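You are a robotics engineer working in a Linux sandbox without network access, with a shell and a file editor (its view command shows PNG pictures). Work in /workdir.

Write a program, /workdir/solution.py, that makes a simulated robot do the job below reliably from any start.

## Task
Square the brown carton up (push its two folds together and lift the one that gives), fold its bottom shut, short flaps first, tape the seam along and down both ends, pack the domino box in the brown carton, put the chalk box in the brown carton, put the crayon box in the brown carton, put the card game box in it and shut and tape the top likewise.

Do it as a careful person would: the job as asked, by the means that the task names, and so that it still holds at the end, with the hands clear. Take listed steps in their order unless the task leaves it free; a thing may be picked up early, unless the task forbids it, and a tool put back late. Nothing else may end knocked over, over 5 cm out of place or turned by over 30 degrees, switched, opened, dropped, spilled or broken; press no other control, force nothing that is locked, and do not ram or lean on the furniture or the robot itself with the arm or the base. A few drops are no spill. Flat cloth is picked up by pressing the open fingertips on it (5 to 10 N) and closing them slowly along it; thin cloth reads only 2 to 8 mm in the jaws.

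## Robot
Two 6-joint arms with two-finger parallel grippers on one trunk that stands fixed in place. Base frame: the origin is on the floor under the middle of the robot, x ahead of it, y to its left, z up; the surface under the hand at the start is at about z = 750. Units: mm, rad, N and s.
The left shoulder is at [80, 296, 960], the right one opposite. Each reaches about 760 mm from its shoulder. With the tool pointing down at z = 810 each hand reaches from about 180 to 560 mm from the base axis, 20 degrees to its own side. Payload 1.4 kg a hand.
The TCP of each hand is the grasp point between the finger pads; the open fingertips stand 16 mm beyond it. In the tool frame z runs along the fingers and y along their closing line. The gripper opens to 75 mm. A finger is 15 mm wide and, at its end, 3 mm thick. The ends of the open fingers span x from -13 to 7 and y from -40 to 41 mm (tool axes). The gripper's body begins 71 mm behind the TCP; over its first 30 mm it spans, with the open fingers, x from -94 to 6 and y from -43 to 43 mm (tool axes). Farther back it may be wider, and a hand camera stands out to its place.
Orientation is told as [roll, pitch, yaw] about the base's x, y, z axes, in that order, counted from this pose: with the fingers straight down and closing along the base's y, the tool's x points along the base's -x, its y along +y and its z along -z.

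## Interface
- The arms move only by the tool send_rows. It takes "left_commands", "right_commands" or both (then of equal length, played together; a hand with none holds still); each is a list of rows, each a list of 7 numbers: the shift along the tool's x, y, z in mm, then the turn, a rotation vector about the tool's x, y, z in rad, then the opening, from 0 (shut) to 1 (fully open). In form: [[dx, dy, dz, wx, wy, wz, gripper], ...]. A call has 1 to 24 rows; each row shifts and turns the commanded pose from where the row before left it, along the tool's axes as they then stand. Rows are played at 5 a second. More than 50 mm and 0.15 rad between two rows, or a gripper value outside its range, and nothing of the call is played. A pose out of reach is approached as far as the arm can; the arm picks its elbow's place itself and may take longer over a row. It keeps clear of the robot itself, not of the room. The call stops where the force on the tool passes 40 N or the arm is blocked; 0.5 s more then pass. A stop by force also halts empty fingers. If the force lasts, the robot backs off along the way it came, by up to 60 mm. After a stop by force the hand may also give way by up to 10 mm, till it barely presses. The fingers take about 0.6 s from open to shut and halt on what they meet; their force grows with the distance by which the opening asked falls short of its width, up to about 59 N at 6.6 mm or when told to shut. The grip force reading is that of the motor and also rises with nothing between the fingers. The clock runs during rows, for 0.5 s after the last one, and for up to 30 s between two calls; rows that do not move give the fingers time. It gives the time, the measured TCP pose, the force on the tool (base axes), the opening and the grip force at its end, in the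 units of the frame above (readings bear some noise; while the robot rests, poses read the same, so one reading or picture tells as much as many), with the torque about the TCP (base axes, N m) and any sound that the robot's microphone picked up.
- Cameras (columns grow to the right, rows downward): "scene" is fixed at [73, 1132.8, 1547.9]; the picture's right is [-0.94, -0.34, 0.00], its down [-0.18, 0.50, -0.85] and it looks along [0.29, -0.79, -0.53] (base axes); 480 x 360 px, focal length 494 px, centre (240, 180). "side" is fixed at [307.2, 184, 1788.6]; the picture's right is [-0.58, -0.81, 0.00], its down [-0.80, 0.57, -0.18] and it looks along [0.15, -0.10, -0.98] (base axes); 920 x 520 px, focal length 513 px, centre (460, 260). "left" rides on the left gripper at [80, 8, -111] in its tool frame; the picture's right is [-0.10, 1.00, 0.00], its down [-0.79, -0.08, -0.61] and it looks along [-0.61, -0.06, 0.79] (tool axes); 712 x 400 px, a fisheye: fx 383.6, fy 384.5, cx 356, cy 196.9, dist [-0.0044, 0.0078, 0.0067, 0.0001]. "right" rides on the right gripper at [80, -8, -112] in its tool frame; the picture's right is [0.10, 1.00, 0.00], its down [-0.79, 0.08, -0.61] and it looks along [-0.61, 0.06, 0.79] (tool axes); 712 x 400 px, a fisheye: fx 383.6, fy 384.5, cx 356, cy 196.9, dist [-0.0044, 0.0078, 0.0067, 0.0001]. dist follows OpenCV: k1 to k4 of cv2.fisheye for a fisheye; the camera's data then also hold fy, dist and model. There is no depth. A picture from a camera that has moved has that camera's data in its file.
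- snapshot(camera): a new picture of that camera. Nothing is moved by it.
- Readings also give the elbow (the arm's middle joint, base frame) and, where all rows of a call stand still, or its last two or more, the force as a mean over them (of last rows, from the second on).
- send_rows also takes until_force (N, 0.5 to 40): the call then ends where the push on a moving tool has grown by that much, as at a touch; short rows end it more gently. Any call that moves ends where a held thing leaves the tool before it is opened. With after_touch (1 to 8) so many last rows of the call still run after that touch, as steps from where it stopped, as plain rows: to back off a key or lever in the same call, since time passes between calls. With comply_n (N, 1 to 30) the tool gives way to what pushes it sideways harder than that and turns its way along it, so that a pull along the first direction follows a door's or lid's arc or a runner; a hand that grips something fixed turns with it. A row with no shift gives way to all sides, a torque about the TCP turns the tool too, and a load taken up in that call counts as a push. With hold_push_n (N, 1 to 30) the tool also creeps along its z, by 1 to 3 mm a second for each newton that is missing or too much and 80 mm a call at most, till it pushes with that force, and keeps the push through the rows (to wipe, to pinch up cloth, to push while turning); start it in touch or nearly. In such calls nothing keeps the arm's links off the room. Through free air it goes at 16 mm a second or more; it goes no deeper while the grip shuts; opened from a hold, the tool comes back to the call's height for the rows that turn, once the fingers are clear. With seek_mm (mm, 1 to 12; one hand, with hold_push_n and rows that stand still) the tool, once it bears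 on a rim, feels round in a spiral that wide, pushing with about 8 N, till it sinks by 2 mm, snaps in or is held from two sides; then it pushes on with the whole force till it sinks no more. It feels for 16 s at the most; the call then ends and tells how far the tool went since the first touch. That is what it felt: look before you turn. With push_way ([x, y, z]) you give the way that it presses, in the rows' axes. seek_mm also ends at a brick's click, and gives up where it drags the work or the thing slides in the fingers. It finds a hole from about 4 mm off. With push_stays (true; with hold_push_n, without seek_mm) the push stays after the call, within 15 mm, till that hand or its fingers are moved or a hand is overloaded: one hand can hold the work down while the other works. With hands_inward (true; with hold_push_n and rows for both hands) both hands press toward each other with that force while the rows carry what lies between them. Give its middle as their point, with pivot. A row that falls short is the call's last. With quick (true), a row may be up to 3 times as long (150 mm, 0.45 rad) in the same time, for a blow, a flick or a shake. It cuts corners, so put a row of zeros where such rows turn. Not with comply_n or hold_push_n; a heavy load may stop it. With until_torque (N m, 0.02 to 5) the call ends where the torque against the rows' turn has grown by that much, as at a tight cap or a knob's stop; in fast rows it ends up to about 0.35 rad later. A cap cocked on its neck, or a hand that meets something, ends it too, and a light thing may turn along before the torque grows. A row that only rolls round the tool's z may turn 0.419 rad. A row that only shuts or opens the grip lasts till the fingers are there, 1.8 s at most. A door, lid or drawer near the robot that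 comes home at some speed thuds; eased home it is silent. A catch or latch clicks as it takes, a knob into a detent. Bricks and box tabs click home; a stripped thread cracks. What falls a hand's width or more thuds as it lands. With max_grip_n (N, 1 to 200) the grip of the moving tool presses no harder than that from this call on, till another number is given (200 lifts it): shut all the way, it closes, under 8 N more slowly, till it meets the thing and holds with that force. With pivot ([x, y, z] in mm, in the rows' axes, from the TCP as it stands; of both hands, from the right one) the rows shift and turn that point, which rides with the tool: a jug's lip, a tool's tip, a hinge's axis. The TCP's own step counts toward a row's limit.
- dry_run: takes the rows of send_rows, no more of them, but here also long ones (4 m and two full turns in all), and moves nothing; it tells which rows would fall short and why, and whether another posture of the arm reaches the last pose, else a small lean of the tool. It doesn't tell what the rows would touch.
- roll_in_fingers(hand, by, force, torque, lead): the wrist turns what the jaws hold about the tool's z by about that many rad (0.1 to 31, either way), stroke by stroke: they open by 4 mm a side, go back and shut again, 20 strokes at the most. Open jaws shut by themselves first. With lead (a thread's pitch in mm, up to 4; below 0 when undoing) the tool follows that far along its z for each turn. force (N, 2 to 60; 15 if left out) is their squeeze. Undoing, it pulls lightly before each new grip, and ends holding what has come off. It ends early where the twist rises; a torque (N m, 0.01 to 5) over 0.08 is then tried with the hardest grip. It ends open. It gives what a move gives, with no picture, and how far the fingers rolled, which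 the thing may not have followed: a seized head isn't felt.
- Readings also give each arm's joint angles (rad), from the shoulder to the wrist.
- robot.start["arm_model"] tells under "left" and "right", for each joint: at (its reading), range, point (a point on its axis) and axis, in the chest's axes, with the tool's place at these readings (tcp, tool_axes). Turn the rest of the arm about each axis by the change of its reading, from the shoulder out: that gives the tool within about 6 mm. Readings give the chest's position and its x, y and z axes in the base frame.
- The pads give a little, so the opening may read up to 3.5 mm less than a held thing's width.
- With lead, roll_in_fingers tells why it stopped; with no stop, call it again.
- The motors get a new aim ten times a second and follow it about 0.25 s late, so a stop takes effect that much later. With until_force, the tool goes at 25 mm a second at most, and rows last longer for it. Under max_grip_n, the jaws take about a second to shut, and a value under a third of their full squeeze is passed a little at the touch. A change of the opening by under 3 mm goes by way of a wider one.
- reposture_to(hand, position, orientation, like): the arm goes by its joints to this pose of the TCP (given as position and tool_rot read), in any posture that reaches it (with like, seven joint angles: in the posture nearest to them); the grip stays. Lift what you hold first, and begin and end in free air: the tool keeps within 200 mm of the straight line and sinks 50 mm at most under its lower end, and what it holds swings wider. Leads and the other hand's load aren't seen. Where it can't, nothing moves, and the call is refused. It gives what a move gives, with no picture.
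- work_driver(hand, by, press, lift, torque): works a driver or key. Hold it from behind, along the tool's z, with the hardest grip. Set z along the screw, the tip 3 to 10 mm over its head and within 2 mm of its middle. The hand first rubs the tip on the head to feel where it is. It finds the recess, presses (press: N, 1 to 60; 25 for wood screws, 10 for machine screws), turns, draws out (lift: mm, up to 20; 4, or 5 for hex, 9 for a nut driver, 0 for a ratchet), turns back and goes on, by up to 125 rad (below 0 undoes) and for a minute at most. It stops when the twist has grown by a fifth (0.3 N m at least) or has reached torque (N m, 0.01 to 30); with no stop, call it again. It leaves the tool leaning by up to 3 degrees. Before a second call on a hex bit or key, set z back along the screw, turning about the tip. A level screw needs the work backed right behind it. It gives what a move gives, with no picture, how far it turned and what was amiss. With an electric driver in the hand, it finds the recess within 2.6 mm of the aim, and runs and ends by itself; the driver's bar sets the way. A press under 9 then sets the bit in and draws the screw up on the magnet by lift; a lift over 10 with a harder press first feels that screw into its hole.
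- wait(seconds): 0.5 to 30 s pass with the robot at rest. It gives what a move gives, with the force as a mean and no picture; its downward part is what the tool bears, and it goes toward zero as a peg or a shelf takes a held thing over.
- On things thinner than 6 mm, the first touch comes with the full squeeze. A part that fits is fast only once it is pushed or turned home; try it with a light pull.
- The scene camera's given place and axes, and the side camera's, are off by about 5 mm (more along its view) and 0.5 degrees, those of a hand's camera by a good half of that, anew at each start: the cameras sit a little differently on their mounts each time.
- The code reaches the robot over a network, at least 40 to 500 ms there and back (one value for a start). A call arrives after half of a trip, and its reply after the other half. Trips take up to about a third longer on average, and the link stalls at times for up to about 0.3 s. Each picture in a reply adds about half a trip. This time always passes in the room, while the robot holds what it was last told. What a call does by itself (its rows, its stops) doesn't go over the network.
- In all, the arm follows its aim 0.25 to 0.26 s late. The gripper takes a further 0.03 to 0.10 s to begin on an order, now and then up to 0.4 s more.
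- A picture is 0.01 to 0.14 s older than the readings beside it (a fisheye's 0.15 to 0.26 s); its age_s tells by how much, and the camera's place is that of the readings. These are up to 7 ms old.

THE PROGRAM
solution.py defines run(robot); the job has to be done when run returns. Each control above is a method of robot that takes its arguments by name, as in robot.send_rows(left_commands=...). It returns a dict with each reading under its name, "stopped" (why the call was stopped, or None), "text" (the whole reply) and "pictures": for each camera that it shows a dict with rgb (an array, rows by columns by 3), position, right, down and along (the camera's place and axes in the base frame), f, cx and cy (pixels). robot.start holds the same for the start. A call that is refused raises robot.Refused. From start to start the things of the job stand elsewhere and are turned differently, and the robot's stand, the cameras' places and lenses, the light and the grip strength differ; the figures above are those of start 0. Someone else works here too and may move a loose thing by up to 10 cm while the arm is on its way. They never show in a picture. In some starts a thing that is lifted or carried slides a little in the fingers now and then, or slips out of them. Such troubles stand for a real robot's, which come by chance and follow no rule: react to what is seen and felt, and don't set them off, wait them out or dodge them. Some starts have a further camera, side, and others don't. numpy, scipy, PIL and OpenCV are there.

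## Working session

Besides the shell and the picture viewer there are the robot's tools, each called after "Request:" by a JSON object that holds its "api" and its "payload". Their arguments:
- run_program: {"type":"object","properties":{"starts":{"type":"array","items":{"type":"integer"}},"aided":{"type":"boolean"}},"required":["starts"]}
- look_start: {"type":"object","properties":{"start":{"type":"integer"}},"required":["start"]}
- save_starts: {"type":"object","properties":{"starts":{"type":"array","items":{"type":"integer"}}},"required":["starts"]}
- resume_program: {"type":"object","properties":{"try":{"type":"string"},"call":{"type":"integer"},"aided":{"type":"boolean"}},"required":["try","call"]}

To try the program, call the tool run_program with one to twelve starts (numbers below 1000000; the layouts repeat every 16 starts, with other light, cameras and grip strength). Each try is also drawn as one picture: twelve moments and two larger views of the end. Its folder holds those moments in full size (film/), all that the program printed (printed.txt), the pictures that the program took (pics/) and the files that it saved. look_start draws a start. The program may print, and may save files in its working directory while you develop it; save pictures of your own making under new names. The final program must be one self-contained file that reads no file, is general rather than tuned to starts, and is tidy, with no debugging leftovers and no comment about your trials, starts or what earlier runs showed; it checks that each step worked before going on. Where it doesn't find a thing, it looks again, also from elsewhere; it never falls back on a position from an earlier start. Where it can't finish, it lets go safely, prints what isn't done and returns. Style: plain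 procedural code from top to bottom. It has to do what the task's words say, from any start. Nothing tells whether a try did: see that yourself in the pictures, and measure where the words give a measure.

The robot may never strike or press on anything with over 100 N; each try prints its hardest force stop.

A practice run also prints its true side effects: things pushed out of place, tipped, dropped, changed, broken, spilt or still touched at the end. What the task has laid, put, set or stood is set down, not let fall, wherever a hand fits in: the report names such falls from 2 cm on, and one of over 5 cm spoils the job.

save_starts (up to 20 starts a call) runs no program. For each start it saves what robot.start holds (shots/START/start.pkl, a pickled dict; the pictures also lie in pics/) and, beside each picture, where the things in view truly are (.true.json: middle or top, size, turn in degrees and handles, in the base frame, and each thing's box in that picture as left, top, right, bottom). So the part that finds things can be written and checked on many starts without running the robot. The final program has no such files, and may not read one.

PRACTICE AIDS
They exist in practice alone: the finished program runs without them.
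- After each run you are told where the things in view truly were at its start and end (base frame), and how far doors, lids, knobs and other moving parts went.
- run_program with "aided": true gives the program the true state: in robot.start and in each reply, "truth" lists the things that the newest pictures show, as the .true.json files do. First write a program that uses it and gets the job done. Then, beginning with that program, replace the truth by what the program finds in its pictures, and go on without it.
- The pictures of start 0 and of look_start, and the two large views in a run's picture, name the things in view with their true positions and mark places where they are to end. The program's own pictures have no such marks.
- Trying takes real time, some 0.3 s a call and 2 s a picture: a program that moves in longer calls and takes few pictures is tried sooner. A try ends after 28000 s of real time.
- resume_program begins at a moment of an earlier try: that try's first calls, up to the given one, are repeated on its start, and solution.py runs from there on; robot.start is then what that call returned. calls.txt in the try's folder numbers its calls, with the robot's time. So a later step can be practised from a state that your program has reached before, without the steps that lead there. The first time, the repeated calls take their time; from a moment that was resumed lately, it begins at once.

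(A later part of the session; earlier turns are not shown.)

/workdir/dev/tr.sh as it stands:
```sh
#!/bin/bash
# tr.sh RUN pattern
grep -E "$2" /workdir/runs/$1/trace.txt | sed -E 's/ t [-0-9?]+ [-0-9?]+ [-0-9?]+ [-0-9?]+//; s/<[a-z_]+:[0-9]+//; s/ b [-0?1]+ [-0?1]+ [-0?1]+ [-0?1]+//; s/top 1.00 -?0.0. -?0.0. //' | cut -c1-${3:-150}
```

Request:
{"api": "run_program", "payload": {"starts": [14,16,23,25,11,15], "aided": true}}

```text
start 14: the program ran to its end; ended at 264 s after 148 calls; force stops 0; side effects: toy carton back bottom is still touched; tape gun is still touched; picture: runs/048_start14/film.png
truly, at the start (base frame, mm): domino box middle [502.0, 206.0, 777.0], turned 116.0 degrees; brown carton inside top [345.0, 30.0, 832.0], turned -90.0 degrees; chalk box middle [300.0, -275.0, 774.0], turned 2.0 degrees; crayon box middle [313.0, 296.0, 773.0], turned -127.0 degrees; card game box middle [499.0, -278.0, 771.0], turned -105.0 degrees; brown carton back bottom flap middle [304.0, -110.0, 770.0], turned to 0.0 degrees (shut 90.0, open 0.0); brown carton left bottom flap middle [308.0, 60.0, 767.0], turned to 0.0 degrees (shut 90.0, open 0.0); brown carton back wall middle [390.0, -110.0, 770.0], turned to 178.0 degrees (shut 90.0, open 0.0); brown carton left wall middle [390.0, 60.0, 767.0], turned to 2.0 degrees (shut 90.0, open 0.0); brown carton front bottom flap middle [304.0, 30.0, 761.0], turned to 0.0 degrees (shut 90.0, open 0.0); black work board middle [390.0, -40.0, 754.0], turned -90.0 degrees; brown carton back top flap middle [476.0, -110.0, 770.0], turned to 0.0 degrees (shut 90.0, open 0.0); brown carton left top flap middle [472.0, 60.0, 767.0], turned to 0.0 degrees (shut 90.0, open 0.0); brown carton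 front top flap middle [476.0, 30.0, 761.0], turned to 0.0 degrees (shut 90.0, open 0.0); base tier left door middle [368.0, 434.0, 871.0], turned to 0.0 degrees (shut 0.0, open 150.0); red tape gun middle [398.0, -400.0, 788.0], turned 0.0 degrees
truly, at the end (base frame, mm): brown carton middle [277.0, 28.0, 880.0], turned -45.0 degrees; domino box middle [531.0, 220.0, 777.0], turned 91.0 degrees; brown carton inside top [328.0, 79.0, 925.0], turned -45.0 degrees; chalk box middle [300.0, -275.0, 774.0], turned 2.0 degrees; crayon box middle [313.0, 296.0, 773.0], turned -127.0 degrees; card game box middle [499.0, -278.0, 771.0], turned -105.0 degrees; brown carton back bottom flap middle [358.0, 99.0, 931.0], turned to 90.3 degrees (shut 90.0, open 0.0); brown carton right bottom flap middle [378.0, 30.0, 927.0], turned to 90.1 degrees (shut 90.0, open 0.0); red tape gun middle [251.0, 144.0, 1069.0], turned -44.0 degrees; brown carton back wall middle [383.0, 124.0, 880.0], turned to 92.8 degrees (shut 90.0, open 0.0); brown carton front bottom flap middle [302.0, 53.0, 931.0], turned to 90.3 degrees (shut 90.0, open 0.0); brown carton right wall middle [402.0, 4.0, 880.0], turned to 87.2 degrees (shut 90.0, open 0.0); brown carton left bottom flap middle [282.0, 122.0, 927.0], turned to 90.0 degrees (shut 90.0, open 0.0); brown carton back top flap middle [384.0, 125.0, 794.0], turned to -2.1 degrees (shut 90.0, open 0.0); brown carton right top flap middle [401.0, 4.0, 798.0], turned to -0.0 degrees (shut 90.0, open 0.0); brown carton left wall middle [259.0, 149.0, 880.0], turned to 87.2 degrees (shut 90.0, open 0.0)
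truly, parts that move: brown carton back bottom flap turns from 90 (shut) to 0 (open) degrees: 0 at the start, 0 to 90.3 on the way, 90.3 at the end; brown carton left bottom flap turns from 90 (shut) to 0 (open) degrees: 0 at the start, 0 to 136.4 on the way, 90 at the end; brown carton back wall turns from 90 (shut) to 0 (open) degrees: 178 at the start, 45 to 178 on the way, 92.8 at the end; brown carton left wall turns from 90 (shut) to 0 (open) degrees: 2 at the start, 2 to 135 on the way, 87.2 at the end; brown carton front bottom flap turns from 90 (shut) to 0 (open) degrees: 0 at the start, 0 to 90.3 on the way, 90.3 at the end; brown carton back top flap turns from 90 (shut) to 0 (open) degrees: 0 at the start, -2.3 to 3.7 on the way, -2.1 at the end; brown carton left top flap turns from 90 (shut) to 0 (open) degrees: 0 at the start, 0 to 0 on the way, 0 at the end; brown carton front top flap turns from 90 (shut) to 0 (open) degrees: 0 at the start, -1.4 to 4.3 on the way, 1.3 at the end
step 0 call 0 t 0.0 C 390 -41 766 top 1.00 0.00 0.00 az 90 th 2 b 0 ? 0 0 t 0 ? 0 0
step 1 call 20 t 23.9 C 390 -40 766 top 1.00 0.00 -0.00 az 90 th 2 b 0 ? 0 0 t ? ? 0 0
step 2 call 51 t 83.0 C 389 32 833 top 1.00 0.01 0.00 az 91 th 91 b 0 -0 0 0 t 0 -0 ? 0
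step 3 call 61 t 105.9 C 383 20 880 top 0.00 0.00 -1.00 az 92 th 89 b 0 -0 0 0 t 0 -0 1 ?
step 4 call 96 t 172.1 C 377 22 880 top -0.00 -0.00 -1.00 az 140 th 90 b 87 87 53 53 t 0 ? 2 0
roller error [  6.4 -10.5  -2. ]
                                   ~~~~~~~~~~^^
  File "c_steps.py", line 826, in <lambda>
  File "c_steps.py", line 753, in tape_seam
  File "c_steps.py", line 738, in run_tape
  File "c_steps.py", line 714, in roll
  File "a_motion.py", line 263, in move
job.Stopped: an arm fell short
 C 330 76 880 top -0.00 -0.00 -1.00 az 135 th 87 b 90 90 90 90 t ? -0 ? -2

start 16: the program ran to its end; ended at 522 s after 234 calls; force stops 0; side effects: toy carton back bottom is still touched; tape gun is still touched; picture: runs/048_start16/film.png
truly, at the start (base frame, mm): brown carton middle [480.0, 166.0, 761.0], turned -90.0 degrees; domino box middle [538.0, 413.0, 777.0], turned -88.0 degrees; brown carton inside top [435.0, 166.0, 832.0], turned -90.0 degrees; chalk box middle [390.0, -139.0, 774.0], turned 2.0 degrees; crayon box middle [426.0, 330.0, 773.0], turned -171.0 degrees; card game box middle [562.0, -149.0, 771.0], turned -14.0 degrees; brown carton back bottom flap middle [394.0, 26.0, 770.0], turned to 0.0 degrees (shut 90.0, open 0.0); base tier left door middle [436.0, 587.0, 871.0], turned to 0.0 degrees (shut 0.0, open 150.0); brown carton back wall middle [480.0, 26.0, 770.0], turned to 178.0 degrees (shut 90.0, open 0.0); base tier left snap bead middle [312.0, 788.0, 967.0], slid to 0.0 (shut 0.0, open 4.0); brown carton front bottom flap middle [394.0, 166.0, 761.0], turned to 0.0 degrees (shut 90.0, open 0.0); base tier left side panel middle [310.0, 788.0, 872.0], turned to 90.0 degrees (shut 0.0, open 90.0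); black work board middle [480.0, 96.0, 754.0], turned -90.0 degrees; brown carton left bottom flap middle [398.0, 196.0, 767.0], turned to 0.0 degrees (shut 90.0, open 0.0); base tier front snap bead middle [545.0, 589.0, 967.0], slid to 0.0 (shut 0.0, open 4.0); brown carton back top flap middle [567.0, 26.0, 770.0], turned to 0.0 degrees (shut 90.0, open 0.0)
truly, at the end (base frame, mm): brown carton middle [341.0, -34.0, 880.0], turned -38.0 degrees; domino box middle [538.0, 413.0, 777.0], turned -88.0 degrees; brown carton inside top [385.0, 22.0, 925.0], turned -38.0 degrees; chalk box middle [307.0, 319.0, 774.0], turned -87.0 degrees; crayon box middle [400.0, 372.0, 773.0], turned -165.0 degrees; card game box middle [572.0, 253.0, 771.0], turned 61.0 degrees; brown carton back bottom flap middle [413.0, 47.0, 931.0], turned to 90.3 degrees (shut 90.0, open 0.0); brown carton back wall middle [435.0, 75.0, 880.0], turned to 92.8 degrees (shut 90.0, open 0.0); red tape gun middle [310.0, 93.0, 1079.0], turned -44.0 degrees; brown carton left bottom flap middle [335.0, 60.0, 927.0], turned to 90.0 degrees (shut 90.0, open 0.0); brown carton front bottom flap middle [363.0, -6.0, 931.0], turned to 90.2 degrees (shut 90.0, open 0.0); brown carton right bottom flap middle [441.0, -20.0, 927.0], turned to 90.0 degrees (shut 90.0, open 0.0); brown carton left wall middle [308.0, 84.0, 880.0], turned to 87.2 degrees (shut 90.0, open 0.0); brown carton right wall middle [468.0, -43.0, 880.0], turned to 87.2 degrees (shut 90.0, open 0.0); brown carton back top flap middle [435.0, 74.0, 794.0], turned to 1.3 degrees (shut 90.0, open 0.0); brown carton left top flap middle [309.0, 83.0, 798.0], turned to 1.1 degrees (shut 90.0, open 0.0)
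truly, parts that move: brown carton back bottom flap turns from 90 (shut) to 0 (open) degrees: 0 at the start, -2.3 to 90.3 on the way, 90.3 at the end; base tier left door turns from 0 (shut) to 150 (open) degrees: 0 at the start, 0 to 0 on the way, 0 at the end; brown carton back wall turns from 90 (shut) to 0 (open) degrees: 178 at the start, 45 to 178 on the way, 92.8 at the end; base tier left snap bead slides from 0 (shut) to 4 (open) mm: 0 at the start, 0 to 0 on the way, 0 at the end; brown carton front bottom flap turns from 90 (shut) to 0 (open) degrees: 0 at the start, 0 to 90.3 on the way, 90.2 at the end; base tier left side panel turns from 0 (shut) to 90 (open) degrees: 90 at the start, 90 to 90 on the way, 90 at the end; brown carton left bottom flap turns from 90 (shut) to 0 (open) degrees: 0 at the start, 0 to 147.7 on the way, 90 at the end; base tier front snap bead slides from 0 (shut) to 4 (open) mm: 0 at the start, 0 to 0 on the way, 0 at the end
step 0 call 0 t 0.0 C 480 96 766 top 1.00 0.00 -0.00 az 90 th 2 b 0 ? 0 0 t ? ? ? 0
step 1 call 105 t 212.4 C 423 36 765 top 1.00 -0.02 0.00 az 89 th 2 b 0 0 0 0 t 0 ? 0 ?
step 2 call 136 t 288.2 C 420 100 833 top 1.00 -0.02 -0.00 az 89 th 92 b 0 0 0 0 t 1 0 ? -1
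step 3 call 146 t 316.8 C 391 18 880 top 0.00 -0.00 -1.00 az 90 th 88 b 0 0 0 0 t 1 0 0 ?
step 4 call 181 t 402.6 C 387 20 880 top -0.00 0.00 -1.00 az 142 th 87 b 90 90 53 53 t 1 ? 0 1
roller error [-11.6  -0.4  -9.4]
                                   ~~~~~~~~~~^^
  File "c_steps.py", line 826, in <lambda>
  File "c_steps.py", line 753, in tape_seam
  File "c_steps.py", line 737, in run_tape
  File "c_steps.py", line 714, in roll
  File "a_motion.py", line 263, in move
job.Stopped: an arm fell short
 C 388 20 880 top 0.00 0.00 -1.00 az 142 th 87 b 90 90 90 90 t 1 ? ? 1

start 23: the program ran to its end; ended at 176 s after 109 calls; force stops 0; side effects: base bead front is still touched; picture: runs/048_start23/film.png
truly, at the start (base frame, mm): brown carton middle [331.0, 82.0, 761.0], turned -96.0 degrees; domino box middle [533.0, 178.0, 777.0], turned 82.0 degrees; brown carton inside top [287.0, 86.0, 832.0], turned -96.0 degrees; chalk box middle [288.0, -311.0, 774.0], turned -109.0 degrees; crayon box middle [433.0, 246.0, 773.0], turned 30.0 degrees; card game box middle [495.0, -323.0, 771.0], turned -69.0 degrees; brown carton back wall middle [316.0, -57.0, 770.0], turned to 178.0 degrees (shut 90.0, open 0.0); base tier left door middle [336.0, 387.0, 871.0], turned to 0.0 degrees (shut 0.0, open 150.0); base tier front snap bead middle [445.0, 389.0, 967.0], slid to 0.0 (shut 0.0, open 4.0); brown carton left wall middle [334.0, 112.0, 767.0], turned to 2.0 degrees (shut 90.0, open 0.0); brown carton back bottom flap middle [230.0, -48.0, 770.0], turned to 0.0 degrees (shut 90.0, open 0.0); brown carton back top flap middle [402.0, -67.0, 770.0], turned to 0.0 degrees (shut 90.0, open 0.0); brown carton left bottom flap middle [252.0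, 121.0, 767.0], turned to 0.0 degrees (shut 90.0, open 0.0); black work board middle [390.0, -90.0, 754.0], turned -90.0 degrees; brown carton left top flap middle [416.0, 103.0, 767.0], turned to 0.0 degrees (shut 90.0, open 0.0); brown carton front bottom flap middle [245.0, 91.0, 761.0], turned to 0.0 degrees (shut 90.0, open 0.0)
truly, at the end (base frame, mm): brown carton middle [348.0, 133.0, 761.0], turned -82.0 degrees; domino box middle [533.0, 178.0, 777.0], turned 82.0 degrees; brown carton inside top [304.0, 127.0, 832.0], turned -82.0 degrees; chalk box middle [281.0, -304.0, 774.0], turned 164.0 degrees; crayon box middle [429.0, 275.0, 773.0], turned -1.0 degrees; card game box middle [495.0, -323.0, 771.0], turned -69.0 degrees; base tier left door middle [336.0, 390.0, 871.0], turned to -0.0 degrees (shut 0.0, open 150.0); brown carton left wall middle [344.0, 163.0, 767.0], turned to 2.0 degrees (shut 90.0, open 0.0); black work board middle [390.0, -90.0, 754.0], turned -90.0 degrees; brown carton right wall middle [371.0, -36.0, 763.0], turned to 2.0 degrees (shut 90.0, open 0.0); brown carton left bottom flap middle [262.0, 152.0, 767.0], turned to -0.2 degrees (shut 90.0, open 0.0); brown carton back wall middle [367.0, -6.0, 770.0], turned to 178.0 degrees (shut 90.0, open 0.0); brown carton left top flap middle [425.0, 174.0, 767.0], turned to 0.1 degrees (shut 90.0, open 0.0); base tier door frame middle [445.0, 390.0, 846.0], turned to 87.9 degrees (shut 0.0, open 90.0); brown carton right bottom flap middle [289.0, -47.0, 763.0], turned to 0.0 degrees (shut 90.0, open 0.0); base tier front snap bead middle [445.0, 396.0, 963.0], slid to 3.1 (shut 0.0, open 4.0)
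truly, parts that move: brown carton back wall turns from 90 (shut) to 0 (open) degrees: 178 at the start, 171.6 to 178 on the way, 178 at the end; base tier left door turns from 0 (shut) to 150 (open) degrees: 0 at the start, 0 to 0 on the way, -0 at the end; base tier front snap bead slides from 0 (shut) to 4 (open) mm: 0 at the start, 0 to 3.1 on the way, 3.1 at the end; brown carton left wall turns from 90 (shut) to 0 (open) degrees: 2 at the start, 2 to 8.4 on the way, 2 at the end; brown carton back bottom flap turns from 90 (shut) to 0 (open) degrees: 0 at the start, 0 to 0.1 on the way, 0.1 at the end; brown carton back top flap turns from 90 (shut) to 0 (open) degrees: 0 at the start, 0 to 0.1 on the way, 0.1 at the end; brown carton left bottom flap turns from 90 (shut) to 0 (open) degrees: 0 at the start, -0.2 to 0.1 on the way, -0.2 at the end; brown carton left top flap turns from 90 (shut) to 0 (open) degrees: 0 at the start, 0 to 0.1 on the way, 0.1 at the end
step 0 call 0 t 0.0 C 323 12 766 top 0.99 -0.11 0.00 az 84 th 2 b 0 ? 0 0 t 0 ? ? 0
step 1 call 47 t 72.8 C 382 -75 766 top 1.00 -0.01 0.00 az 90 th 2 b 0 ? 0 0 t 0 ? ? 0
    if i<(steps_ or len(J.STEPS)): J.STEPS[i]()
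                                   ~~~~~~~~~~^^
  File "c_steps.py", line 388, in square_up
  File "c_steps.py", line 303, in open_tube
  File "a_motion.py", line 352, in swing
  File "a_motion.py", line 263, in move
job.Stopped: stopped in row 12 (left hand): the arm was blocked (hand on something outside); the commanded pose is now the measured one
 C 357 63 765 top 0.99 0.13 0.00 az 98 th 2 b -0 0 ? ? t 0 ? ? ?

start 25: the program ran to its end; ended at 329 s after 180 calls; force stops 0; side effects: toy carton back bottom is still touched; tape gun is still touched; picture: runs/048_start25/film.png
truly, at the start (base frame, mm): brown carton middle [390.0, 80.0, 761.0], turned -90.0 degrees; domino box middle [513.0, 315.0, 777.0], turned -111.0 degrees; brown carton inside top [345.0, 80.0, 832.0], turned -90.0 degrees; chalk box middle [235.0, -83.0, 774.0], turned -96.0 degrees; crayon box middle [234.0, 249.0, 773.0], turned 110.0 degrees; card game box middle [515.0, -232.0, 771.0], turned 25.0 degrees; brown carton back bottom flap middle [304.0, -60.0, 770.0], turned to 0.0 degrees (shut 90.0, open 0.0); brown carton left bottom flap middle [308.0, 110.0, 767.0], turned to 0.0 degrees (shut 90.0, open 0.0); brown carton back wall middle [390.0, -60.0, 770.0], turned to 178.0 degrees (shut 90.0, open 0.0); brown carton left wall middle [390.0, 110.0, 767.0], turned to 2.0 degrees (shut 90.0, open 0.0); brown carton front bottom flap middle [304.0, 80.0, 761.0], turned to 0.0 degrees (shut 90.0, open 0.0); black work board middle [390.0, 10.0, 754.0], turned -90.0 degrees; brown carton left top flap middle [472.0, 110.0, 767.0], turned to 0.0 degrees (shut 90.0, open 0.0); base tier left door middle [358.0, 484.0, 871.0], turned to 0.0 degrees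 (shut 0.0, open 150.0); brown carton back top flap middle [476.0, -60.0, 770.0], turned to 0.0 degrees (shut 90.0, open 0.0); brown carton front top flap middle [476.0, 80.0, 761.0], turned to 0.0 degrees (shut 90.0, open 0.0)
truly, at the end (base frame, mm): brown carton middle [330.0, -44.0, 880.0], turned -39.0 degrees; domino box middle [526.0, 319.0, 777.0], turned 93.0 degrees; brown carton inside top [375.0, 12.0, 925.0], turned -39.0 degrees; chalk box middle [237.0, -181.0, 774.0], turned 105.0 degrees; crayon box middle [234.0, 249.0, 773.0], turned 110.0 degrees; card game box middle [515.0, -232.0, 771.0], turned 25.0 degrees; brown carton back bottom flap middle [400.0, 38.0, 931.0], turned to 90.3 degrees (shut 90.0, open 0.0); brown carton back wall middle [423.0, 66.0, 880.0], turned to 91.1 degrees (shut 90.0, open 0.0); brown carton left bottom flap middle [325.0, 53.0, 927.0], turned to 90.0 degrees (shut 90.0, open 0.0); red tape gun middle [223.0, 130.0, 1067.0], turned -41.0 degrees; brown carton front bottom flap middle [352.0, -16.0, 931.0], turned to 90.2 degrees (shut 90.0, open 0.0); brown carton right bottom flap middle [428.0, -30.0, 927.0], turned to 90.0 degrees (shut 90.0, open 0.0); brown carton left wall middle [297.0, 76.0, 880.0], turned to 88.9 degrees (shut 90.0, open 0.0); brown carton right wall middle [455.0, -53.0, 880.0], turned to 88.9 degrees (shut 90.0, open 0.0); brown carton back top flap middle [423.0, 66.0, 794.0], turned to -0.4 degrees (shut 90.0, open 0.0); brown carton left top flap middle [297.0, 76.0, 798.0], turned to 0.0 degrees (shut 90.0, open 0.0)
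truly, parts that move: brown carton back bottom flap turns from 90 (shut) to 0 (open) degrees: 0 at the start, -3.8 to 90.3 on the way, 90.3 at the end; brown carton left bottom flap turns from 90 (shut) to 0 (open) degrees: 0 at the start, 0 to 149.9 on the way, 90 at the end; brown carton back wall turns from 90 (shut) to 0 (open) degrees: 178 at the start, 45 to 178 on the way, 91.1 at the end; brown carton left wall turns from 90 (shut) to 0 (open) degrees: 2 at the start, 2 to 135 on the way, 88.9 at the end; brown carton front bottom flap turns from 90 (shut) to 0 (open) degrees: 0 at the start, 0 to 90.3 on the way, 90.2 at the end; brown carton left top flap turns from 90 (shut) to 0 (open) degrees: 0 at the start, 0 to 0 on the way, 0 at the end; base tier left door turns from 0 (shut) to 150 (open) degrees: 0 at the start, 0 to 0 on the way, 0 at the end; brown carton back top flap turns from 90 (shut) to 0 (open) degrees: 0 at the start, -2.5 to 2.7 on the way, -0.4 at the end
step 0 call 0 t 0.0 C 390 9 766 top 1.00 0.00 0.00 az 90 th 2 b 0 ? 0 0 t 0 ? 0 0
step 1 call 46 t 69.9 C 390 9 765 top 1.00 -0.01 -0.00 az 90 th 2 b 0 -0 0 0 t 0 ? 0 ?
step 2 call 77 t 130.1 C 390 85 833 top 1.00 -0.01 -0.00 az 90 th 91 b 0 0 1 0 t 0 -0 ? 0
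step 3 call 87 t 153.1 C 378 26 880 top 0.00 0.00 -1.00 az 91 th 88 b 0 0 1 0 t 0 -0 1 ?
step 4 call 122 t 220.2 C 375 12 880 top -0.00 -0.00 -1.00 az 141 th 89 b 90 88 53 53 t 0 ? 1 1
roller error [-2.1 -2.2 -1.2]
                                   ~~~~~~~~~~^^
  File "c_steps.py", line 826, in <lambda>
  File "c_steps.py", line 753, in tape_seam
  File "c_steps.py", line 744, in run_tape
  File "c_steps.py", line 714, in roll
  File "a_motion.py", line 263, in move
job.Stopped: an arm fell short
 C 376 11 880 top -0.00 0.00 -1.00 az 141 th 89 b 90 90 90 90 t 0 ? ? -0

start 11: the program ran to its end; ended at 192 s after 120 calls; force stops 0; side effects: none; picture: runs/048_start11/film.png
truly, at the start (base frame, mm): brown carton middle [490.0, 130.0, 761.0], turned -90.0 degrees; domino box middle [580.0, 341.0, 777.0], turned 95.0 degrees; brown carton inside top [445.0, 130.0, 832.0], turned -90.0 degrees; chalk box middle [337.0, 72.0, 774.0], turned -93.0 degrees; crayon box middle [380.0, 378.0, 773.0], turned -120.0 degrees; card game box middle [652.0, -99.0, 771.0], turned -81.0 degrees; brown carton back bottom flap middle [404.0, -10.0, 770.0], turned to 0.0 degrees (shut 90.0, open 0.0); brown carton left bottom flap middle [408.0, 160.0, 767.0], turned to 0.0 degrees (shut 90.0, open 0.0); brown carton front bottom flap middle [404.0, 130.0, 761.0], turned to 0.0 degrees (shut 90.0, open 0.0); brown carton left wall middle [490.0, 160.0, 767.0], turned to 2.0 degrees (shut 90.0, open 0.0); brown carton back wall middle [490.0, -10.0, 770.0], turned to 178.0 degrees (shut 90.0, open 0.0); black work board middle [490.0, 60.0, 754.0], turned -90.0 degrees; base tier left door middle [437.0, 527.0, 871.0], turned to 0.0 degrees (shut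 0.0, open 150.0); brown carton left top flap middle [572.0, 160.0, 767.0], turned to 0.0 degrees (shut 90.0, open 0.0); brown carton front top flap middle [576.0, 130.0, 761.0], turned to 0.0 degrees (shut 90.0, open 0.0); brown carton back top flap middle [576.0, -10.0, 770.0], turned to 0.0 degrees (shut 90.0, open 0.0)
truly, at the end (base frame, mm): brown carton middle [458.0, 155.0, 761.0], turned -92.0 degrees; domino box middle [581.0, 341.0, 777.0], turned 96.0 degrees; brown carton inside top [414.0, 156.0, 832.0], turned -92.0 degrees; chalk box middle [358.0, 292.0, 774.0], turned -24.0 degrees; crayon box middle [380.0, 378.0, 773.0], turned -120.0 degrees; card game box middle [652.0, -99.0, 771.0], turned -81.0 degrees; brown carton left bottom flap middle [377.0, 188.0, 768.0], turned to -0.8 degrees (shut 90.0, open 0.0); brown carton front bottom flap middle [372.0, 158.0, 761.0], turned to 1.1 degrees (shut 90.0, open 0.0); brown carton right bottom flap middle [370.0, -12.0, 763.0], turned to 0.1 degrees (shut 90.0, open 0.0); brown carton back bottom flap middle [367.0, 18.0, 769.0], turned to 0.3 degrees (shut 90.0, open 0.0); brown carton left wall middle [459.0, 185.0, 767.0], turned to 2.0 degrees (shut 90.0, open 0.0); brown carton right wall middle [452.0, -16.0, 763.0], turned to 2.0 degrees (shut 90.0, open 0.0); brown carton back wall middle [453.0, 15.0, 770.0], turned to 178.0 degrees (shut 90.0, open 0.0); black work board middle [490.0, 60.0, 754.0], turned -90.0 degrees
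truly, parts that move: brown carton back bottom flap turns from 90 (shut) to 0 (open) degrees: 0 at the start, 0 to 0.9 on the way, 0.3 at the end; brown carton left bottom flap turns from 90 (shut) to 0 (open) degrees: 0 at the start, -0.9 to 0 on the way, -0.8 at the end; brown carton front bottom flap turns from 90 (shut) to 0 (open) degrees: 0 at the start, 0 to 1.1 on the way, 1.1 at the end; brown carton left wall turns from 90 (shut) to 0 (open) degrees: 2 at the start, 2 to 6.8 on the way, 2 at the end; brown carton back wall turns from 90 (shut) to 0 (open) degrees: 178 at the start, 173.2 to 178 on the way, 178 at the end; base tier left door turns from 0 (shut) to 150 (open) degrees: 0 at the start, 0 to 0 on the way, 0 at the end; brown carton left top flap turns from 90 (shut) to 0 (open) degrees: 0 at the start, 0 to 0 on the way, 0 at the end; brown carton front top flap turns from 90 (shut) to 0 (open) degrees: 0 at the start, 0 to 0.2 on the way, 0.2 at the end
step 0 call 0 t 0.0 C 490 59 766 top 1.00 0.00 0.00 az 90 th 2 b 0 ? 0 0 t 0 ? 0 0
step 1 call 34 t 48.5 C 434 36 766 top 1.00 -0.00 0.00 az 90 th 2 b 0 ? 0 1 t 0 ? 0 0
Traceback (most recent call last):
  File "/workdir/dev/aid.py", line 109, in run
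    if i<(steps_ or len(J.STEPS)): J.STEPS[i]()
                                   ~~~~~~~~~~^^
  File "c_steps.py", line 386, in square_up
job.Trouble: the carton does not stay square
 C 456 85 765 top 1.00 -0.04 0.00 az 88 th 2 b -1 0 1 0 t ? ? ? ?

start 15: the program ran to its end; ended at 214 s after 118 calls; force stops 1, the hardest at 40 N; side effects: none; picture: runs/048_start15/film.png
truly, at the start (base frame, mm): brown carton middle [390.0, 30.0, 761.0], turned -90.0 degrees; domino box middle [478.0, 226.0, 777.0], turned -77.0 degrees; brown carton inside top [345.0, 30.0, 832.0], turned -90.0 degrees; chalk box middle [213.0, -34.0, 774.0], turned -99.0 degrees; crayon box middle [359.0, 306.0, 773.0], turned 56.0 degrees; card game box middle [435.0, -275.0, 771.0], turned 5.0 degrees; brown carton back bottom flap middle [304.0, -110.0, 770.0], turned to 0.0 degrees (shut 90.0, open 0.0); brown carton back wall middle [390.0, -110.0, 770.0], turned to 178.0 degrees (shut 90.0, open 0.0); black work board middle [390.0, -40.0, 754.0], turned -90.0 degrees; brown carton left wall middle [390.0, 60.0, 767.0], turned to 2.0 degrees (shut 90.0, open 0.0); brown carton left bottom flap middle [308.0, 60.0, 767.0], turned to 0.0 degrees (shut 90.0, open 0.0); brown carton front bottom flap middle [304.0, 30.0, 761.0], turned to 0.0 degrees (shut 90.0, open 0.0); brown carton back top flap middle [476.0, -110.0, 770.0], turned to 0.0 degrees (shut 90.0, open 0.0); base tier left door middle [336.0, 437.0, 871.0], turned to 0.0 degrees (shut 0.0, open 150.0); base tier front snap bead middle [445.0, 439.0, 967.0], slid to 0.0 (shut 0.0, open 4.0); brown carton left top flap middle [472.0, 60.0, 767.0], turned to 0.0 degrees (shut 90.0, open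 0.0)
truly, at the end (base frame, mm): brown carton middle [333.0, -27.0, 880.0], turned -39.0 degrees; domino box middle [534.0, 220.0, 777.0], turned -91.0 degrees; brown carton inside top [378.0, 29.0, 925.0], turned -39.0 degrees; chalk box middle [213.0, -34.0, 774.0], turned -99.0 degrees; crayon box middle [359.0, 306.0, 773.0], turned 55.0 degrees; card game box middle [520.0, -258.0, 771.0], turned 0.0 degrees; red tape gun middle [399.0, -400.0, 788.0], turned 0.0 degrees; brown carton left bottom flap middle [327.0, 69.0, 929.0], turned to 87.9 degrees (shut 90.0, open 0.0); brown carton front bottom flap middle [351.0, -4.0, 953.0], turned to 53.0 degrees (shut 90.0, open 0.0); brown carton back bottom flap middle [407.0, 62.0, 953.0], turned to 53.0 degrees (shut 90.0, open 0.0); brown carton left wall middle [300.0, 92.0, 880.0], turned to 88.7 degrees (shut 90.0, open 0.0); brown carton right bottom flap middle [431.0, -12.0, 928.0], turned to 89.0 degrees (shut 90.0, open 0.0); brown carton back wall middle [425.0, 84.0, 880.0], turned to 91.3 degrees (shut 90.0, open 0.0); brown carton left top flap middle [300.0, 92.0, 798.0], turned to 0.0 degrees (shut 90.0, open 0.0); sponge middle [510.0, -720.0, 766.0]; brown carton right wall middle [459.0, -35.0, 880.0], turned to 88.7 degrees (shut 90.0, open 0.0)
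truly, parts that move: brown carton back bottom flap turns from 90 (shut) to 0 (open) degrees: 0 at the start, 0 to 90.3 on the way, 53 at the end; brown carton back wall turns from 90 (shut) to 0 (open) degrees: 178 at the start, 45 to 178 on the way, 91.3 at the end; brown carton left wall turns from 90 (shut) to 0 (open) degrees: 2 at the start, 2 to 135 on the way, 88.7 at the end; brown carton left bottom flap turns from 90 (shut) to 0 (open) degrees: 0 at the start, 0 to 141.8 on the way, 87.9 at the end; brown carton front bottom flap turns from 90 (shut) to 0 (open) degrees: 0 at the start, 0 to 90.3 on the way, 53 at the end; brown carton back top flap turns from 90 (shut) to 0 (open) degrees: 0 at the start, -5.3 to 1.3 on the way, 0.4 at the end; base tier left door turns from 0 (shut) to 150 (open) degrees: 0 at the start, 0 to 0 on the way, 0 at the end; base tier front snap bead slides from 0 (shut) to 4 (open) mm: 0 at the start, 0 to 0 on the way, 0 at the end
step 0 call 0 t 0.0 C 390 -41 766 top 1.00 -0.00 0.00 az 90 th 2 b 0 ? 0 0 t 0 ? ? 0
step 1 call 35 t 49.1 C 390 -40 765 top 1.00 -0.00 -0.00 az 90 th 2 b 0 -0 0 0 t ? ? ? ?
step 2 call 66 t 111.4 C 390 27 833 top 1.00 -0.01 0.00 az 90 th 91 b 0 -0 0 0 t 0 -0 ? 0
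step 3 call 76 t 135.0 C 387 15 880 top 0.00 -0.00 -1.00 az 91 th 90 b 0 -0 0 0 t 0 -0 1 ?
step 4 call 111 t 204.4 C 379 29 880 top 0.00 0.00 -1.00 az 141 th 89 b 88 89 53 53 t 0 ? 2 0
                                   ~~~~~~~~~~^^
  File "c_steps.py", line 826, in <lambda>
  File "c_steps.py", line 751, in tape_seam
  File "c_steps.py", line 662, in take_gun
  File "c_steps.py", line 619, in grip_gun
  File "a_motion.py", line 263, in move
job.Stopped: stopped in row 4 (right hand): the force on the tool passed its limit at 40 N (the readings are from after the stop); the commanded pose is now the measured one
 C 379 29 880 top 0.00 -0.00 -1.00 az 141 th 89 b 88 89 53 53 t 0 ? ? ?
```

```bash
cd /workdir; dev/tr.sh 048_start14 "run_tape|roll:" 330 | sed -E 's/top [-0-9. ]+az/az/; s/left hand out of reach, approached as far as the arm can//; s/right hand out of reach, approached as far as the arm can//'; echo; for s in 16 25; do dev/tr.sh 048_start$s "run_tape|roll:" 330 | tail -8| sed -E 's/top [-0-9. ]+az/az/; s/(left|right) hand out of reach, approached as far as the arm can//'; echo; done
```

```text
125 t216 run_tape:705 r[2 -0 -6 F 1 0 -4 w22] | C 377 22 880 az 140 th 90 b 87 87 53 53 roller -161 -7 67 
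128 t218 run_tape:718 l[-0 -1 3 F -0 0 0 w68] | C 377 22 880 az 140 th 90 b 87 87 53 53 roller -161 -7 67 
129 t222 run_tape:720 l[-6 10 -7 F -1 2 17 w67] | C 376 22 880 az 140 th 90 b 90 90 90 88 roller -162 -7 67 
130 t224 roll:714 r[-0 -1 -1 F 0 0 -4 w22] | C 376 22 880 az 140 th 90 b 90 90 90 88 roller -157 -5 -53 
131 t225 roll:714 r[-0 0 -4 F -0 0 -4 w22] | C 376 22 880 az 140 th 90 b 90 90 90 88 roller -134 -1 -56 
132 t227 roll:714 l[-5 8 -7 F -4 3 16 w67] r[-6 6 -7 F 4 -4 -4 w22] | C 376 22 880 az 140 th 90 b 90 90 90 89 roller -116 -6 -59 
133 t230 roll:714 r[-7 6 -7 F 4 -3 -5 w22] | C 376 21 880 az 140 th 90 b 90 90 90 89 roller -116 0 -32 heard: rip
134 t231 roll:714 r[-7 6 -6 F 4 -2 -5 w22] | C 376 21 880 az 140 th 90 b 90 90 90 89 roller -117 -0 -6 heard: rip
135 t235 roll:714 l[-6 9 -8 F 0 1 15 w68] r[0 -1 -3 F -2 -2 -6 w22] | C 376 21 880 az 140 th 90 b 90 90 90 89 roller -133 -0 39 
136 t237 roll:714 r[1 0 -5 F 0 -2 -4 w22] | C 376 21 880 az 140 th 90 b 90 90 90 89 roller -100 0 38 
137 t238 roll:714 r[0 -0 -3 F 1 0 -4 w22] | C 376 21 880 az 140 th 90 b 90 90 90 89 roller -99 -0 15 
138 t242 roll:714 r[1 -19 -50 F 3 -1 -4 w22] | C 376 20 880 az 140 th 90 b 90 90 90 90 roller -117 -47 -30 heard: rip
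139 t244 roll:714 r[12 -36 -54 F 4 -5 -4 w22] | C 374 21 881 az 140 th 90 b 90 90 90 90 roller -118 -48 -29 heard: snap
140 t246 run_tape:732 l[-0 0 -1 F 1 -0 0 w68] | C 333 63 880 az 141 th 90 b 90 90 90 90 roller -119 -43 -38 
141 t250 run_tape:734 l[-9 11 -5 F -1 2 15 w0] | C 333 63 880 az 141 th 90 b 90 90 90 90 roller -120 -44 -38 
142 t252 roll:714 r[4 -24 -56 F 4 -2 -2 w22] | C 333 63 880 az 141 th 90 b 90 90 90 90 roller -124 -49 -33 
143 t254 roll:714 r[18 -44 -45 F 5 -8 -1 w22] | C 334 64 880 az 141 th 90 b 90 90 90 90 roller -130 -59 -15 
144 t256 roll:714 r[22 -47 -54 F 6 -7 -4 w22] | C 333 65 880 az 141 th 88 b 90 90 90 90 roller -119 -63 -15 
145 t258 roll:714 r[36 -64 -57 F 8 -12 -5 w22] | C 332 65 880 az 141 th 88 b 90 90 90 90 roller -117 -78 -10 
146 t260 roll:714 r[8 -22 -20 F -1 -5 1 w22] | C 330 77 880 az 135 th 87 b 90 90 90 90 roller -43 -37 14 
147 t262 roll:714 r[-3 -0 -13 F -1 -2 1 w22] | C 330 76 880 az 135 th 87 b 90 90 90 90 roller 10 -7 14 heard: rip
148 t264 roll:714 r[30 -23 17 F 1 0 -4 w22] | C 330 76 880 az 135 th 87 b 90 90 90 90 roller 15 -8 17 : row 6 (row 6: the arm would meet the other arm; short by 7.0 mm and 0.017 rad)

227 t503 roll:714 r[1 2 0 F 1 -0 4 w22] | C 387 19 880 az 142 th 87 b 90 90 90 90 roller -50 7 12 heard: rip
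228 t505 run_tape:732 l[2 -1 -3 F 1 1 0 w68] | C 387 20 880 az 142 th 87 b 90 90 90 90 roller -50 7 12 
229 t509 run_tape:734 l[-7 4 1 F -2 2 17 w0] | C 387 19 880 az 142 th 87 b 90 90 90 90 roller -48 7 12 
230 t512 roll:714 r[7 -4 2 F 2 -1 4 w22] | C 387 19 880 az 142 th 87 b 90 90 90 90 roller -35 1 12 heard: rip
231 t514 roll:714 r[13 -15 2 F 3 -2 3 w22] | C 387 19 880 az 142 th 87 b 90 90 90 90 roller -27 -7 13 heard: rip
232 t517 roll:714 r[8 -15 -0 F -0 -3 2 w22] | C 387 20 880 az 142 th 87 b 90 90 90 90 roller -5 -9 13 heard: rip
233 t519 roll:714 r[12 -21 -3 F -0 -5 3 w22] | C 388 20 880 az 142 th 87 b 90 90 90 90 roller 11 -9 12 heard: rip
234 t522 roll:714 r[12 -18 -0 F -0 -4 3 w22] | C 388 20 880 az 142 th 87 b 90 90 90 90 roller 39 1 13 : row 6 (row 6: the arm would meet the other arm; short by 6.0 mm and 0.017 rad) heard: rip

173 t312 roll:714 r[1 -2 -2 F 1 -1 2 w22] | C 376 13 880 az 140 th 89 b 90 90 90 90 roller 91 -2 12 heard: rip
174 t316 roll:714 r[10 -8 7 F 0 -2 -4 w22] | C 376 13 880 az 140 th 89 b 90 90 90 90 roller 122 6 -6 
175 t319 roll:714 l[-16 6 -0 F 3 -1 21 w0] r[3 -4 -2 F -5 3 -5 w22] | C 376 12 880 az 140 th 89 b 90 90 90 90 roller 115 10 -9 heard: rip
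176 t321 roll:714 r[3 -5 1 F -5 4 -3 w22] | C 376 12 880 az 140 th 89 b 90 90 90 90 roller 116 11 -30 heard: rip
177 t323 roll:714 r[3 -5 1 F -5 4 -4 w22] | C 376 12 880 az 141 th 89 b 90 90 90 90 roller 116 11 -53 heard: rip
178 t325 roll:714 r[2 -1 -3 F -3 3 -3 w22] | C 376 12 880 az 141 th 89 b 90 90 90 90 roller 118 14 -57 heard: snap
179 t327 roll:714 l[-13 4 3 F -0 2 18 w0] r[2 -2 -1 F 0 -2 -5 w22] | C 376 11 880 az 141 th 89 b 90 90 90 90 roller 144 10 -53 
180 t329 roll:714 r[8 -13 -60 F 1 -4 -9 w22] | C 376 11 880 az 141 th 89 b 90 90 90 90 roller 117 -10 6 : row 5 (row 5: the arm would meet the other arm; short by 10.0 mm and 0.017 rad)
```

```bash
cd /workdir; dev/tr.sh 048_start11 "slide|open_tube|raise" 130 | head -42; echo;  dev/tr.sh 048_start23 "open_tube|raise" 130 | head -24; dev/tr.sh 048_start15 "gun" 200
```

```text
21 t31 slide_flat_carton:251 l[2 -4 2 F -3 0 -2 w19] r[-0 -1 2 F 1 0 -0 w0] | C 490 59 766 az 90 th 2 
25 t34 slide_flat_carton:256 l[2 -2 3 F -1 0 -1 w0] r[3 0 5 F -1 -1 1 w0] | C 490 60 765 az 90 th 2 
26 t36 slide_flat_carton:257 l[0 -2 3 F -0 -0 1 w0] r[2 0 4 F -1 0 2 w0] | C 490 60 765 az 90 th 2 
27 t40 slide_flat_carton:258 l[2 -8 -2 F -0 6 -1 w0] r[2 10 -0 F 4 -4 1 w0] | C 490 60 765 az 90 th 2 
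28 t42 slide_flat_carton:259 l[2 -7 -3 F 0 5 -1 w0] r[0 10 -2 F 0 -5 -1 w0] | C 435 37 768 az 90 th 2 
29 t44 slide_flat_carton:261 l[-1 -3 -2 F -2 1 0 w0] r[-1 1 -3 F 1 1 -0 w0] | C 434 36 765 az 90 th 2 
30 t46 slide_flat_carton:262 l[1 0 -3 F -0 -0 -0 w0] r[-2 2 -5 F 2 1 -0 w0] | C 434 36 765 az 90 th 2 
31 t48 slide_flat_carton:264 l[1 1 -1 F 2 -0 1 w75] r[4 -0 0 F 0 -1 1 w74] | C 434 36 765 az 90 th 2 
35 t53 open_tube:303 l[-1 2 -3 F 2 2 -0 w0] r[-2 1 2 F 1 -0 -0 w0] | C 434 36 766 az 90 th 2 
39 t56 open_tube:310 l[2 1 2 F 0 -0 1 w0] r[-0 2 2 F -1 -0 1 w0] | C 434 36 765 az 90 th 2 
40 t58 open_tube:312 l[1 0 1 F 1 1 -1 w0] r[2 2 4 F -1 0 4 w0] | C 434 36 765 az 90 th 2 
41 t61 open_tube:313 l[-2 -1 -6 F 2 4 1 w0] r[0 7 -2 F -0 -3 -0 w0] | C 434 38 765 az 90 th 2 
42 t65 raise_corner:326 l[4 -8 -3 F 2 30 -2 w0] r[1 11 -0 F -0 -31 1 w0] | C 436 40 771 az 89 th 7 
43 t67 raise_corner:326 l[6 0 -4 F -1 1 -0 w0] r[-5 -1 -1 F 0 0 0 w0] | C 435 39 765 az 88 th 2 stopped in row 2 (right hand): the
44 t68 open_tube:338 l[-2 -8 1 F -0 -1 0 w0] r[7 14 2 F -2 0 0 w0] | C 434 35 766 az 89 th 2 
45 t69 open_tube:339 l[-1 -5 -2 F -0 -0 -1 w0] r[5 10 -3 F -0 -0 -0 w0] | C 434 36 765 az 89 th 2 
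50 t77 open_tube:303 l[-1 1 1 F -2 0 1 w8] r[3 6 -0 F -0 -0 1 w0] | C 434 35 765 az 89 th 2 
54 t80 open_tube:310 l[-1 -2 3 F 0 1 1 w0] r[9 10 3 F -1 0 0 w0] | C 434 36 765 az 89 th 2 
55 t82 open_tube:312 l[-2 -7 3 F 0 -1 -0 w0] r[9 13 4 F -1 -0 2 w0] | C 434 36 765 az 89 th 2 
56 t84 open_tube:313 l[-2 -2 -6 F 1 6 2 w0] r[8 7 -1 F 0 -6 1 w0] | C 435 37 765 az 89 th 2 
57 t89 raise_corner:326 l[4 4 -6 F 1 1 -0 w0] r[5 -5 1 F -1 0 1 w0] | C 438 39 765 az 88 th 2 stopped in row 18 (right hand): the 
58 t90 open_tube:338 l[-2 -10 2 F -1 -1 1 w0] r[12 19 6 F 0 -0 0 w0] | C 438 35 766 az 88 th 2 
59 t92 open_tube:339 l[-1 -5 1 F 1 -0 -1 w0] r[8 11 -2 F -0 0 -0 w0] | C 438 35 765 az 88 th 2 
64 t99 open_tube:303 l[3 -5 3 F 1 0 0 w25] r[6 6 1 F -1 0 -0 w0] | C 438 35 765 az 88 th 2 
68 t102 open_tube:310 l[1 -9 7 F 2 1 -1 w0] r[13 15 4 F 0 0 0 w0] | C 438 35 765 az 88 th 2 
69 t104 open_tube:312 l[0 -10 5 F -1 0 0 w0] r[13 17 4 F -1 -1 2 w0] | C 438 35 765 az 88 th 2 
70 t107 open_tube:313 l[0 -4 -0 F 0 6 2 w0] r[11 8 -1 F -0 -6 1 w0] | C 438 38 765 az 88 th 2 
71 t108 open_tube:316 l[-2 -10 -0 F -2 0 0 w0] r[9 11 -4 F 1 0 -0 w0] | C 439 41 765 az 88 th 2 
76 t116 open_tube:303 l[-3 -5 3 F -0 -0 1 w20] r[9 6 1 F -2 -0 -0 w0] | C 439 41 765 az 88 th 2 
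80 t119 open_tube:310 l[-0 -7 5 F -3 -1 1 w0] r[13 13 4 F -1 -0 0 w0] | C 439 41 765 az 88 th 2 
81 t121 open_tube:312 l[-0 -9 6 F -1 -0 -0 w0] r[14 17 4 F 1 0 1 w0] | C 439 41 765 az 88 th 2 
82 t123 open_tube:313 l[-1 -3 -2 F -3 5 1 w0] r[12 8 -0 F -1 -6 2 w0] | C 439 43 765 az 88 th 2 
83 t128 raise_corner:326 l[10 2 -3 F -1 1 -0 w0] r[14 -1 -0 F -2 -0 0 w0] | C 445 43 766 az 87 th 2 stopped in row 18 (right hand)
84 t129 open_tube:338 l[-2 -11 4 F -3 -2 0 w0] r[11 14 4 F -2 -1 0 w0] | C 444 38 766 az 87 th 2 
85 t130 open_tube:339 l[-1 -6 -1 F 3 1 -1 w0] r[8 8 -1 F -1 0 -1 w0] | C 444 38 765 az 87 th 2 
90 t139 open_tube:303 l[-1 -2 8 F 1 0 0 w3] r[5 3 3 F -0 1 1 w0] | C 444 38 765 az 87 th 2 
94 t142 open_tube:310 l[-2 -7 5 F -2 -0 1 w0] r[11 11 3 F 1 0 1 w0] | C 444 38 765 az 87 th 2 
95 t144 open_tube:312 l[-3 -8 5 F -1 1 -0 w0] r[11 13 4 F -1 -0 1 w0] | C 444 38 765 az 87 th 2 
96 t146 open_tube:313 l[-1 -3 -2 F 1 6 -0 w0] r[10 7 -1 F -1 -4 0 w0] | C 445 41 765 az 87 th 2 
97 t151 raise_corner:326 l[8 1 -4 F 1 0 0 w0] r[10 -2 -2 F -1 1 -1 w0] | C 450 39 766 az 86 th 2 stopped in row 18 (right hand): t
98 t152 open_tube:338 l[-2 -11 5 F -1 -1 2 w0] r[13 15 6 F -0 0 0 w0] | C 449 35 766 az 86 th 2 
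99 t154 open_tube:339 l[-1 -4 1 F -1 -0 0 w0] r[6 11 -1 F 1 1 -0 w0] | C 449 35 765 az 86 th 2 

48 t77 open_tube:303 l[0 3 0 F -0 -1 1 w9] r[1 2 1 F 1 -0 -0 w13] | C 382 -75 766 az 90 th 2 
52 t80 open_tube:310 l[1 1 2 F -0 0 -0 w0] r[-0 1 1 F 0 0 1 w0] | C 382 -75 765 az 90 th 2 
53 t82 open_tube:312 l[-0 1 3 F -1 -0 1 w0] r[1 1 3 F -1 -1 2 w0] | C 382 -75 765 az 90 th 2 
54 t84 open_tube:313 l[-1 3 -3 F -0 4 1 w0] r[-0 2 -2 F -0 -3 -0 w0] | C 382 -71 765 az 89 th 2 
55 t87 raise_corner:326 l[-4 -4 -1 F 0 32 -1 w0] r[6 7 1 F 1 -32 0 w0] | C 384 -70 773 az 90 th 8 
56 t89 raise_corner:326 l[-5 1 -4 F 1 1 -0 w0] r[4 -8 -0 F -1 -0 0 w0] | C 384 -71 765 az 90 th 2 stopped in row 2 (right hand): t
57 t90 open_tube:338 l[-3 -4 -0 F 2 -1 0 w0] r[-1 18 2 F -1 -1 1 w0] | C 384 -72 766 az 90 th 2 
58 t91 open_tube:339 l[-3 -1 -1 F 0 -0 0 w0] r[1 13 -4 F -1 0 0 w0] | C 384 -72 765 az 90 th 2 
63 t99 open_tube:303 l[-1 0 2 F 2 1 -0 w10] r[3 8 4 F -1 1 0 w10] | C 384 -72 766 az 90 th 2 
67 t102 open_tube:310 l[2 -4 6 F -0 0 0 w0] r[4 17 5 F -1 0 0 w0] | C 384 -72 765 az 90 th 2 
68 t104 open_tube:312 l[-0 -4 6 F -1 -0 -1 w0] r[4 17 10 F -1 -1 4 w0] | C 384 -72 766 az 90 th 2 
69 t106 open_tube:313 l[-4 -7 -4 F -0 1 -0 w0] r[5 31 5 F -0 1 0 w0] | C 383 -75 766 az 91 th 2 
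70 t107 open_tube:316 l[-0 -3 1 F 1 0 -1 w0] r[3 13 0 F 0 -1 0 w0] | C 383 -75 765 az 91 th 2 
75 t115 open_tube:303 l[1 -1 4 F -1 -1 0 w10] r[3 6 3 F -2 2 0 w10] | C 383 -75 766 az 91 th 2 
79 t118 open_tube:310 l[1 -5 4 F -0 0 -0 w0] r[4 13 4 F 0 1 0 w0] | C 383 -75 765 az 91 th 2 
80 t120 open_tube:312 l[-0 -4 3 F -0 0 0 w0] r[4 16 9 F -2 -2 6 w0] | C 383 -75 766 az 91 th 2 
81 t122 open_tube:313 l[-1 3 -4 F -0 6 2 w0] r[5 6 4 F -1 -7 4 w0] | C 383 -68 766 az 91 th 2 
82 t126 raise_corner:326 l[-17 -78 57 F 0 -1 0 w0] r[-5 143 48 F 0 0 -0 w0] | C 380 -99 765 az 92 th 2 
83 t127 raise_corner:326 l[-16 -78 58 F 0 -1 0 w0] r[-4 144 48 F 1 -0 -0 w0] | C 380 -99 765 az 92 th 2 
84 t130 raise_corner:326 l[-0 -26 14 F 1 1 -0 w0] r[4 46 8 F -0 0 0 w0] | C 380 -99 765 az 92 th 2 
85 t132 raise_corner:326 l[-2 -13 3 F 1 1 0 w0] r[4 20 14 F 0 -0 -1 w0] | C 380 -99 765 az 92 th 2 
86 t136 open_tube:343 l[-1 -1 -1 F -1 0 -0 w0] r[5 13 -1 F 0 0 0 w0] | C 380 -98 765 az 92 th 2 
87 t138 open_tube:346 l[-4 -0 0 F -2 -1 -0 w0] r[2 8 -6 F -0 0 0 w0] | C 380 -98 765 az 92 th 2 
92 t146 open_tube:303 l[-1 -2 5 F -1 0 0 w0] r[2 10 1 F -0 -0 1 w0] | C 380 -99 766 az 92 th 2 
112 t208 approach:77 r[0 -1 5 F 1 0 1 w75] | C 379 29 880 top 0.00 -0.00 -1.00 az 141 th 89 b 88 89 53 53 
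113 t209 approach:78 r[0 -1 3 F -0 -0 -0 w75] | C 379 29 880 top 0.00 -0.00 -1.00 az 141 th 89 b 88 89 53 53 
115 t210 grip_gun:617 r[0 -1 4 F 0 -0 0 w57] | C 379 29 880 top 0.00 -0.00 -1.00 az 141 th 89 b 88 89 53 53 
116 t211 grip_gun:618 r[0 -2 3 F 0 1 -1 w56] | C 379 29 880 top 0.00 -0.00 -1.00 az 141 th 89 b 88 89 53 53 
117 t212 grip_gun:619 r[1 -2 3 F -1 -1 -0 w56] | C 379 29 880 top 0.00 -0.00 -1.00 az 141 th 89 b 88 89 53 53 
118 t214 grip_gun:619 r[1 -2 14 F -1 -0 -0 w56] | C 379 29 880 top 0.00 -0.00 -1.00 az 141 th 89 b 88 89 53 53 stopped in row 4 (right hand): the force on the tool passed its limit at 40 N (the readin
```

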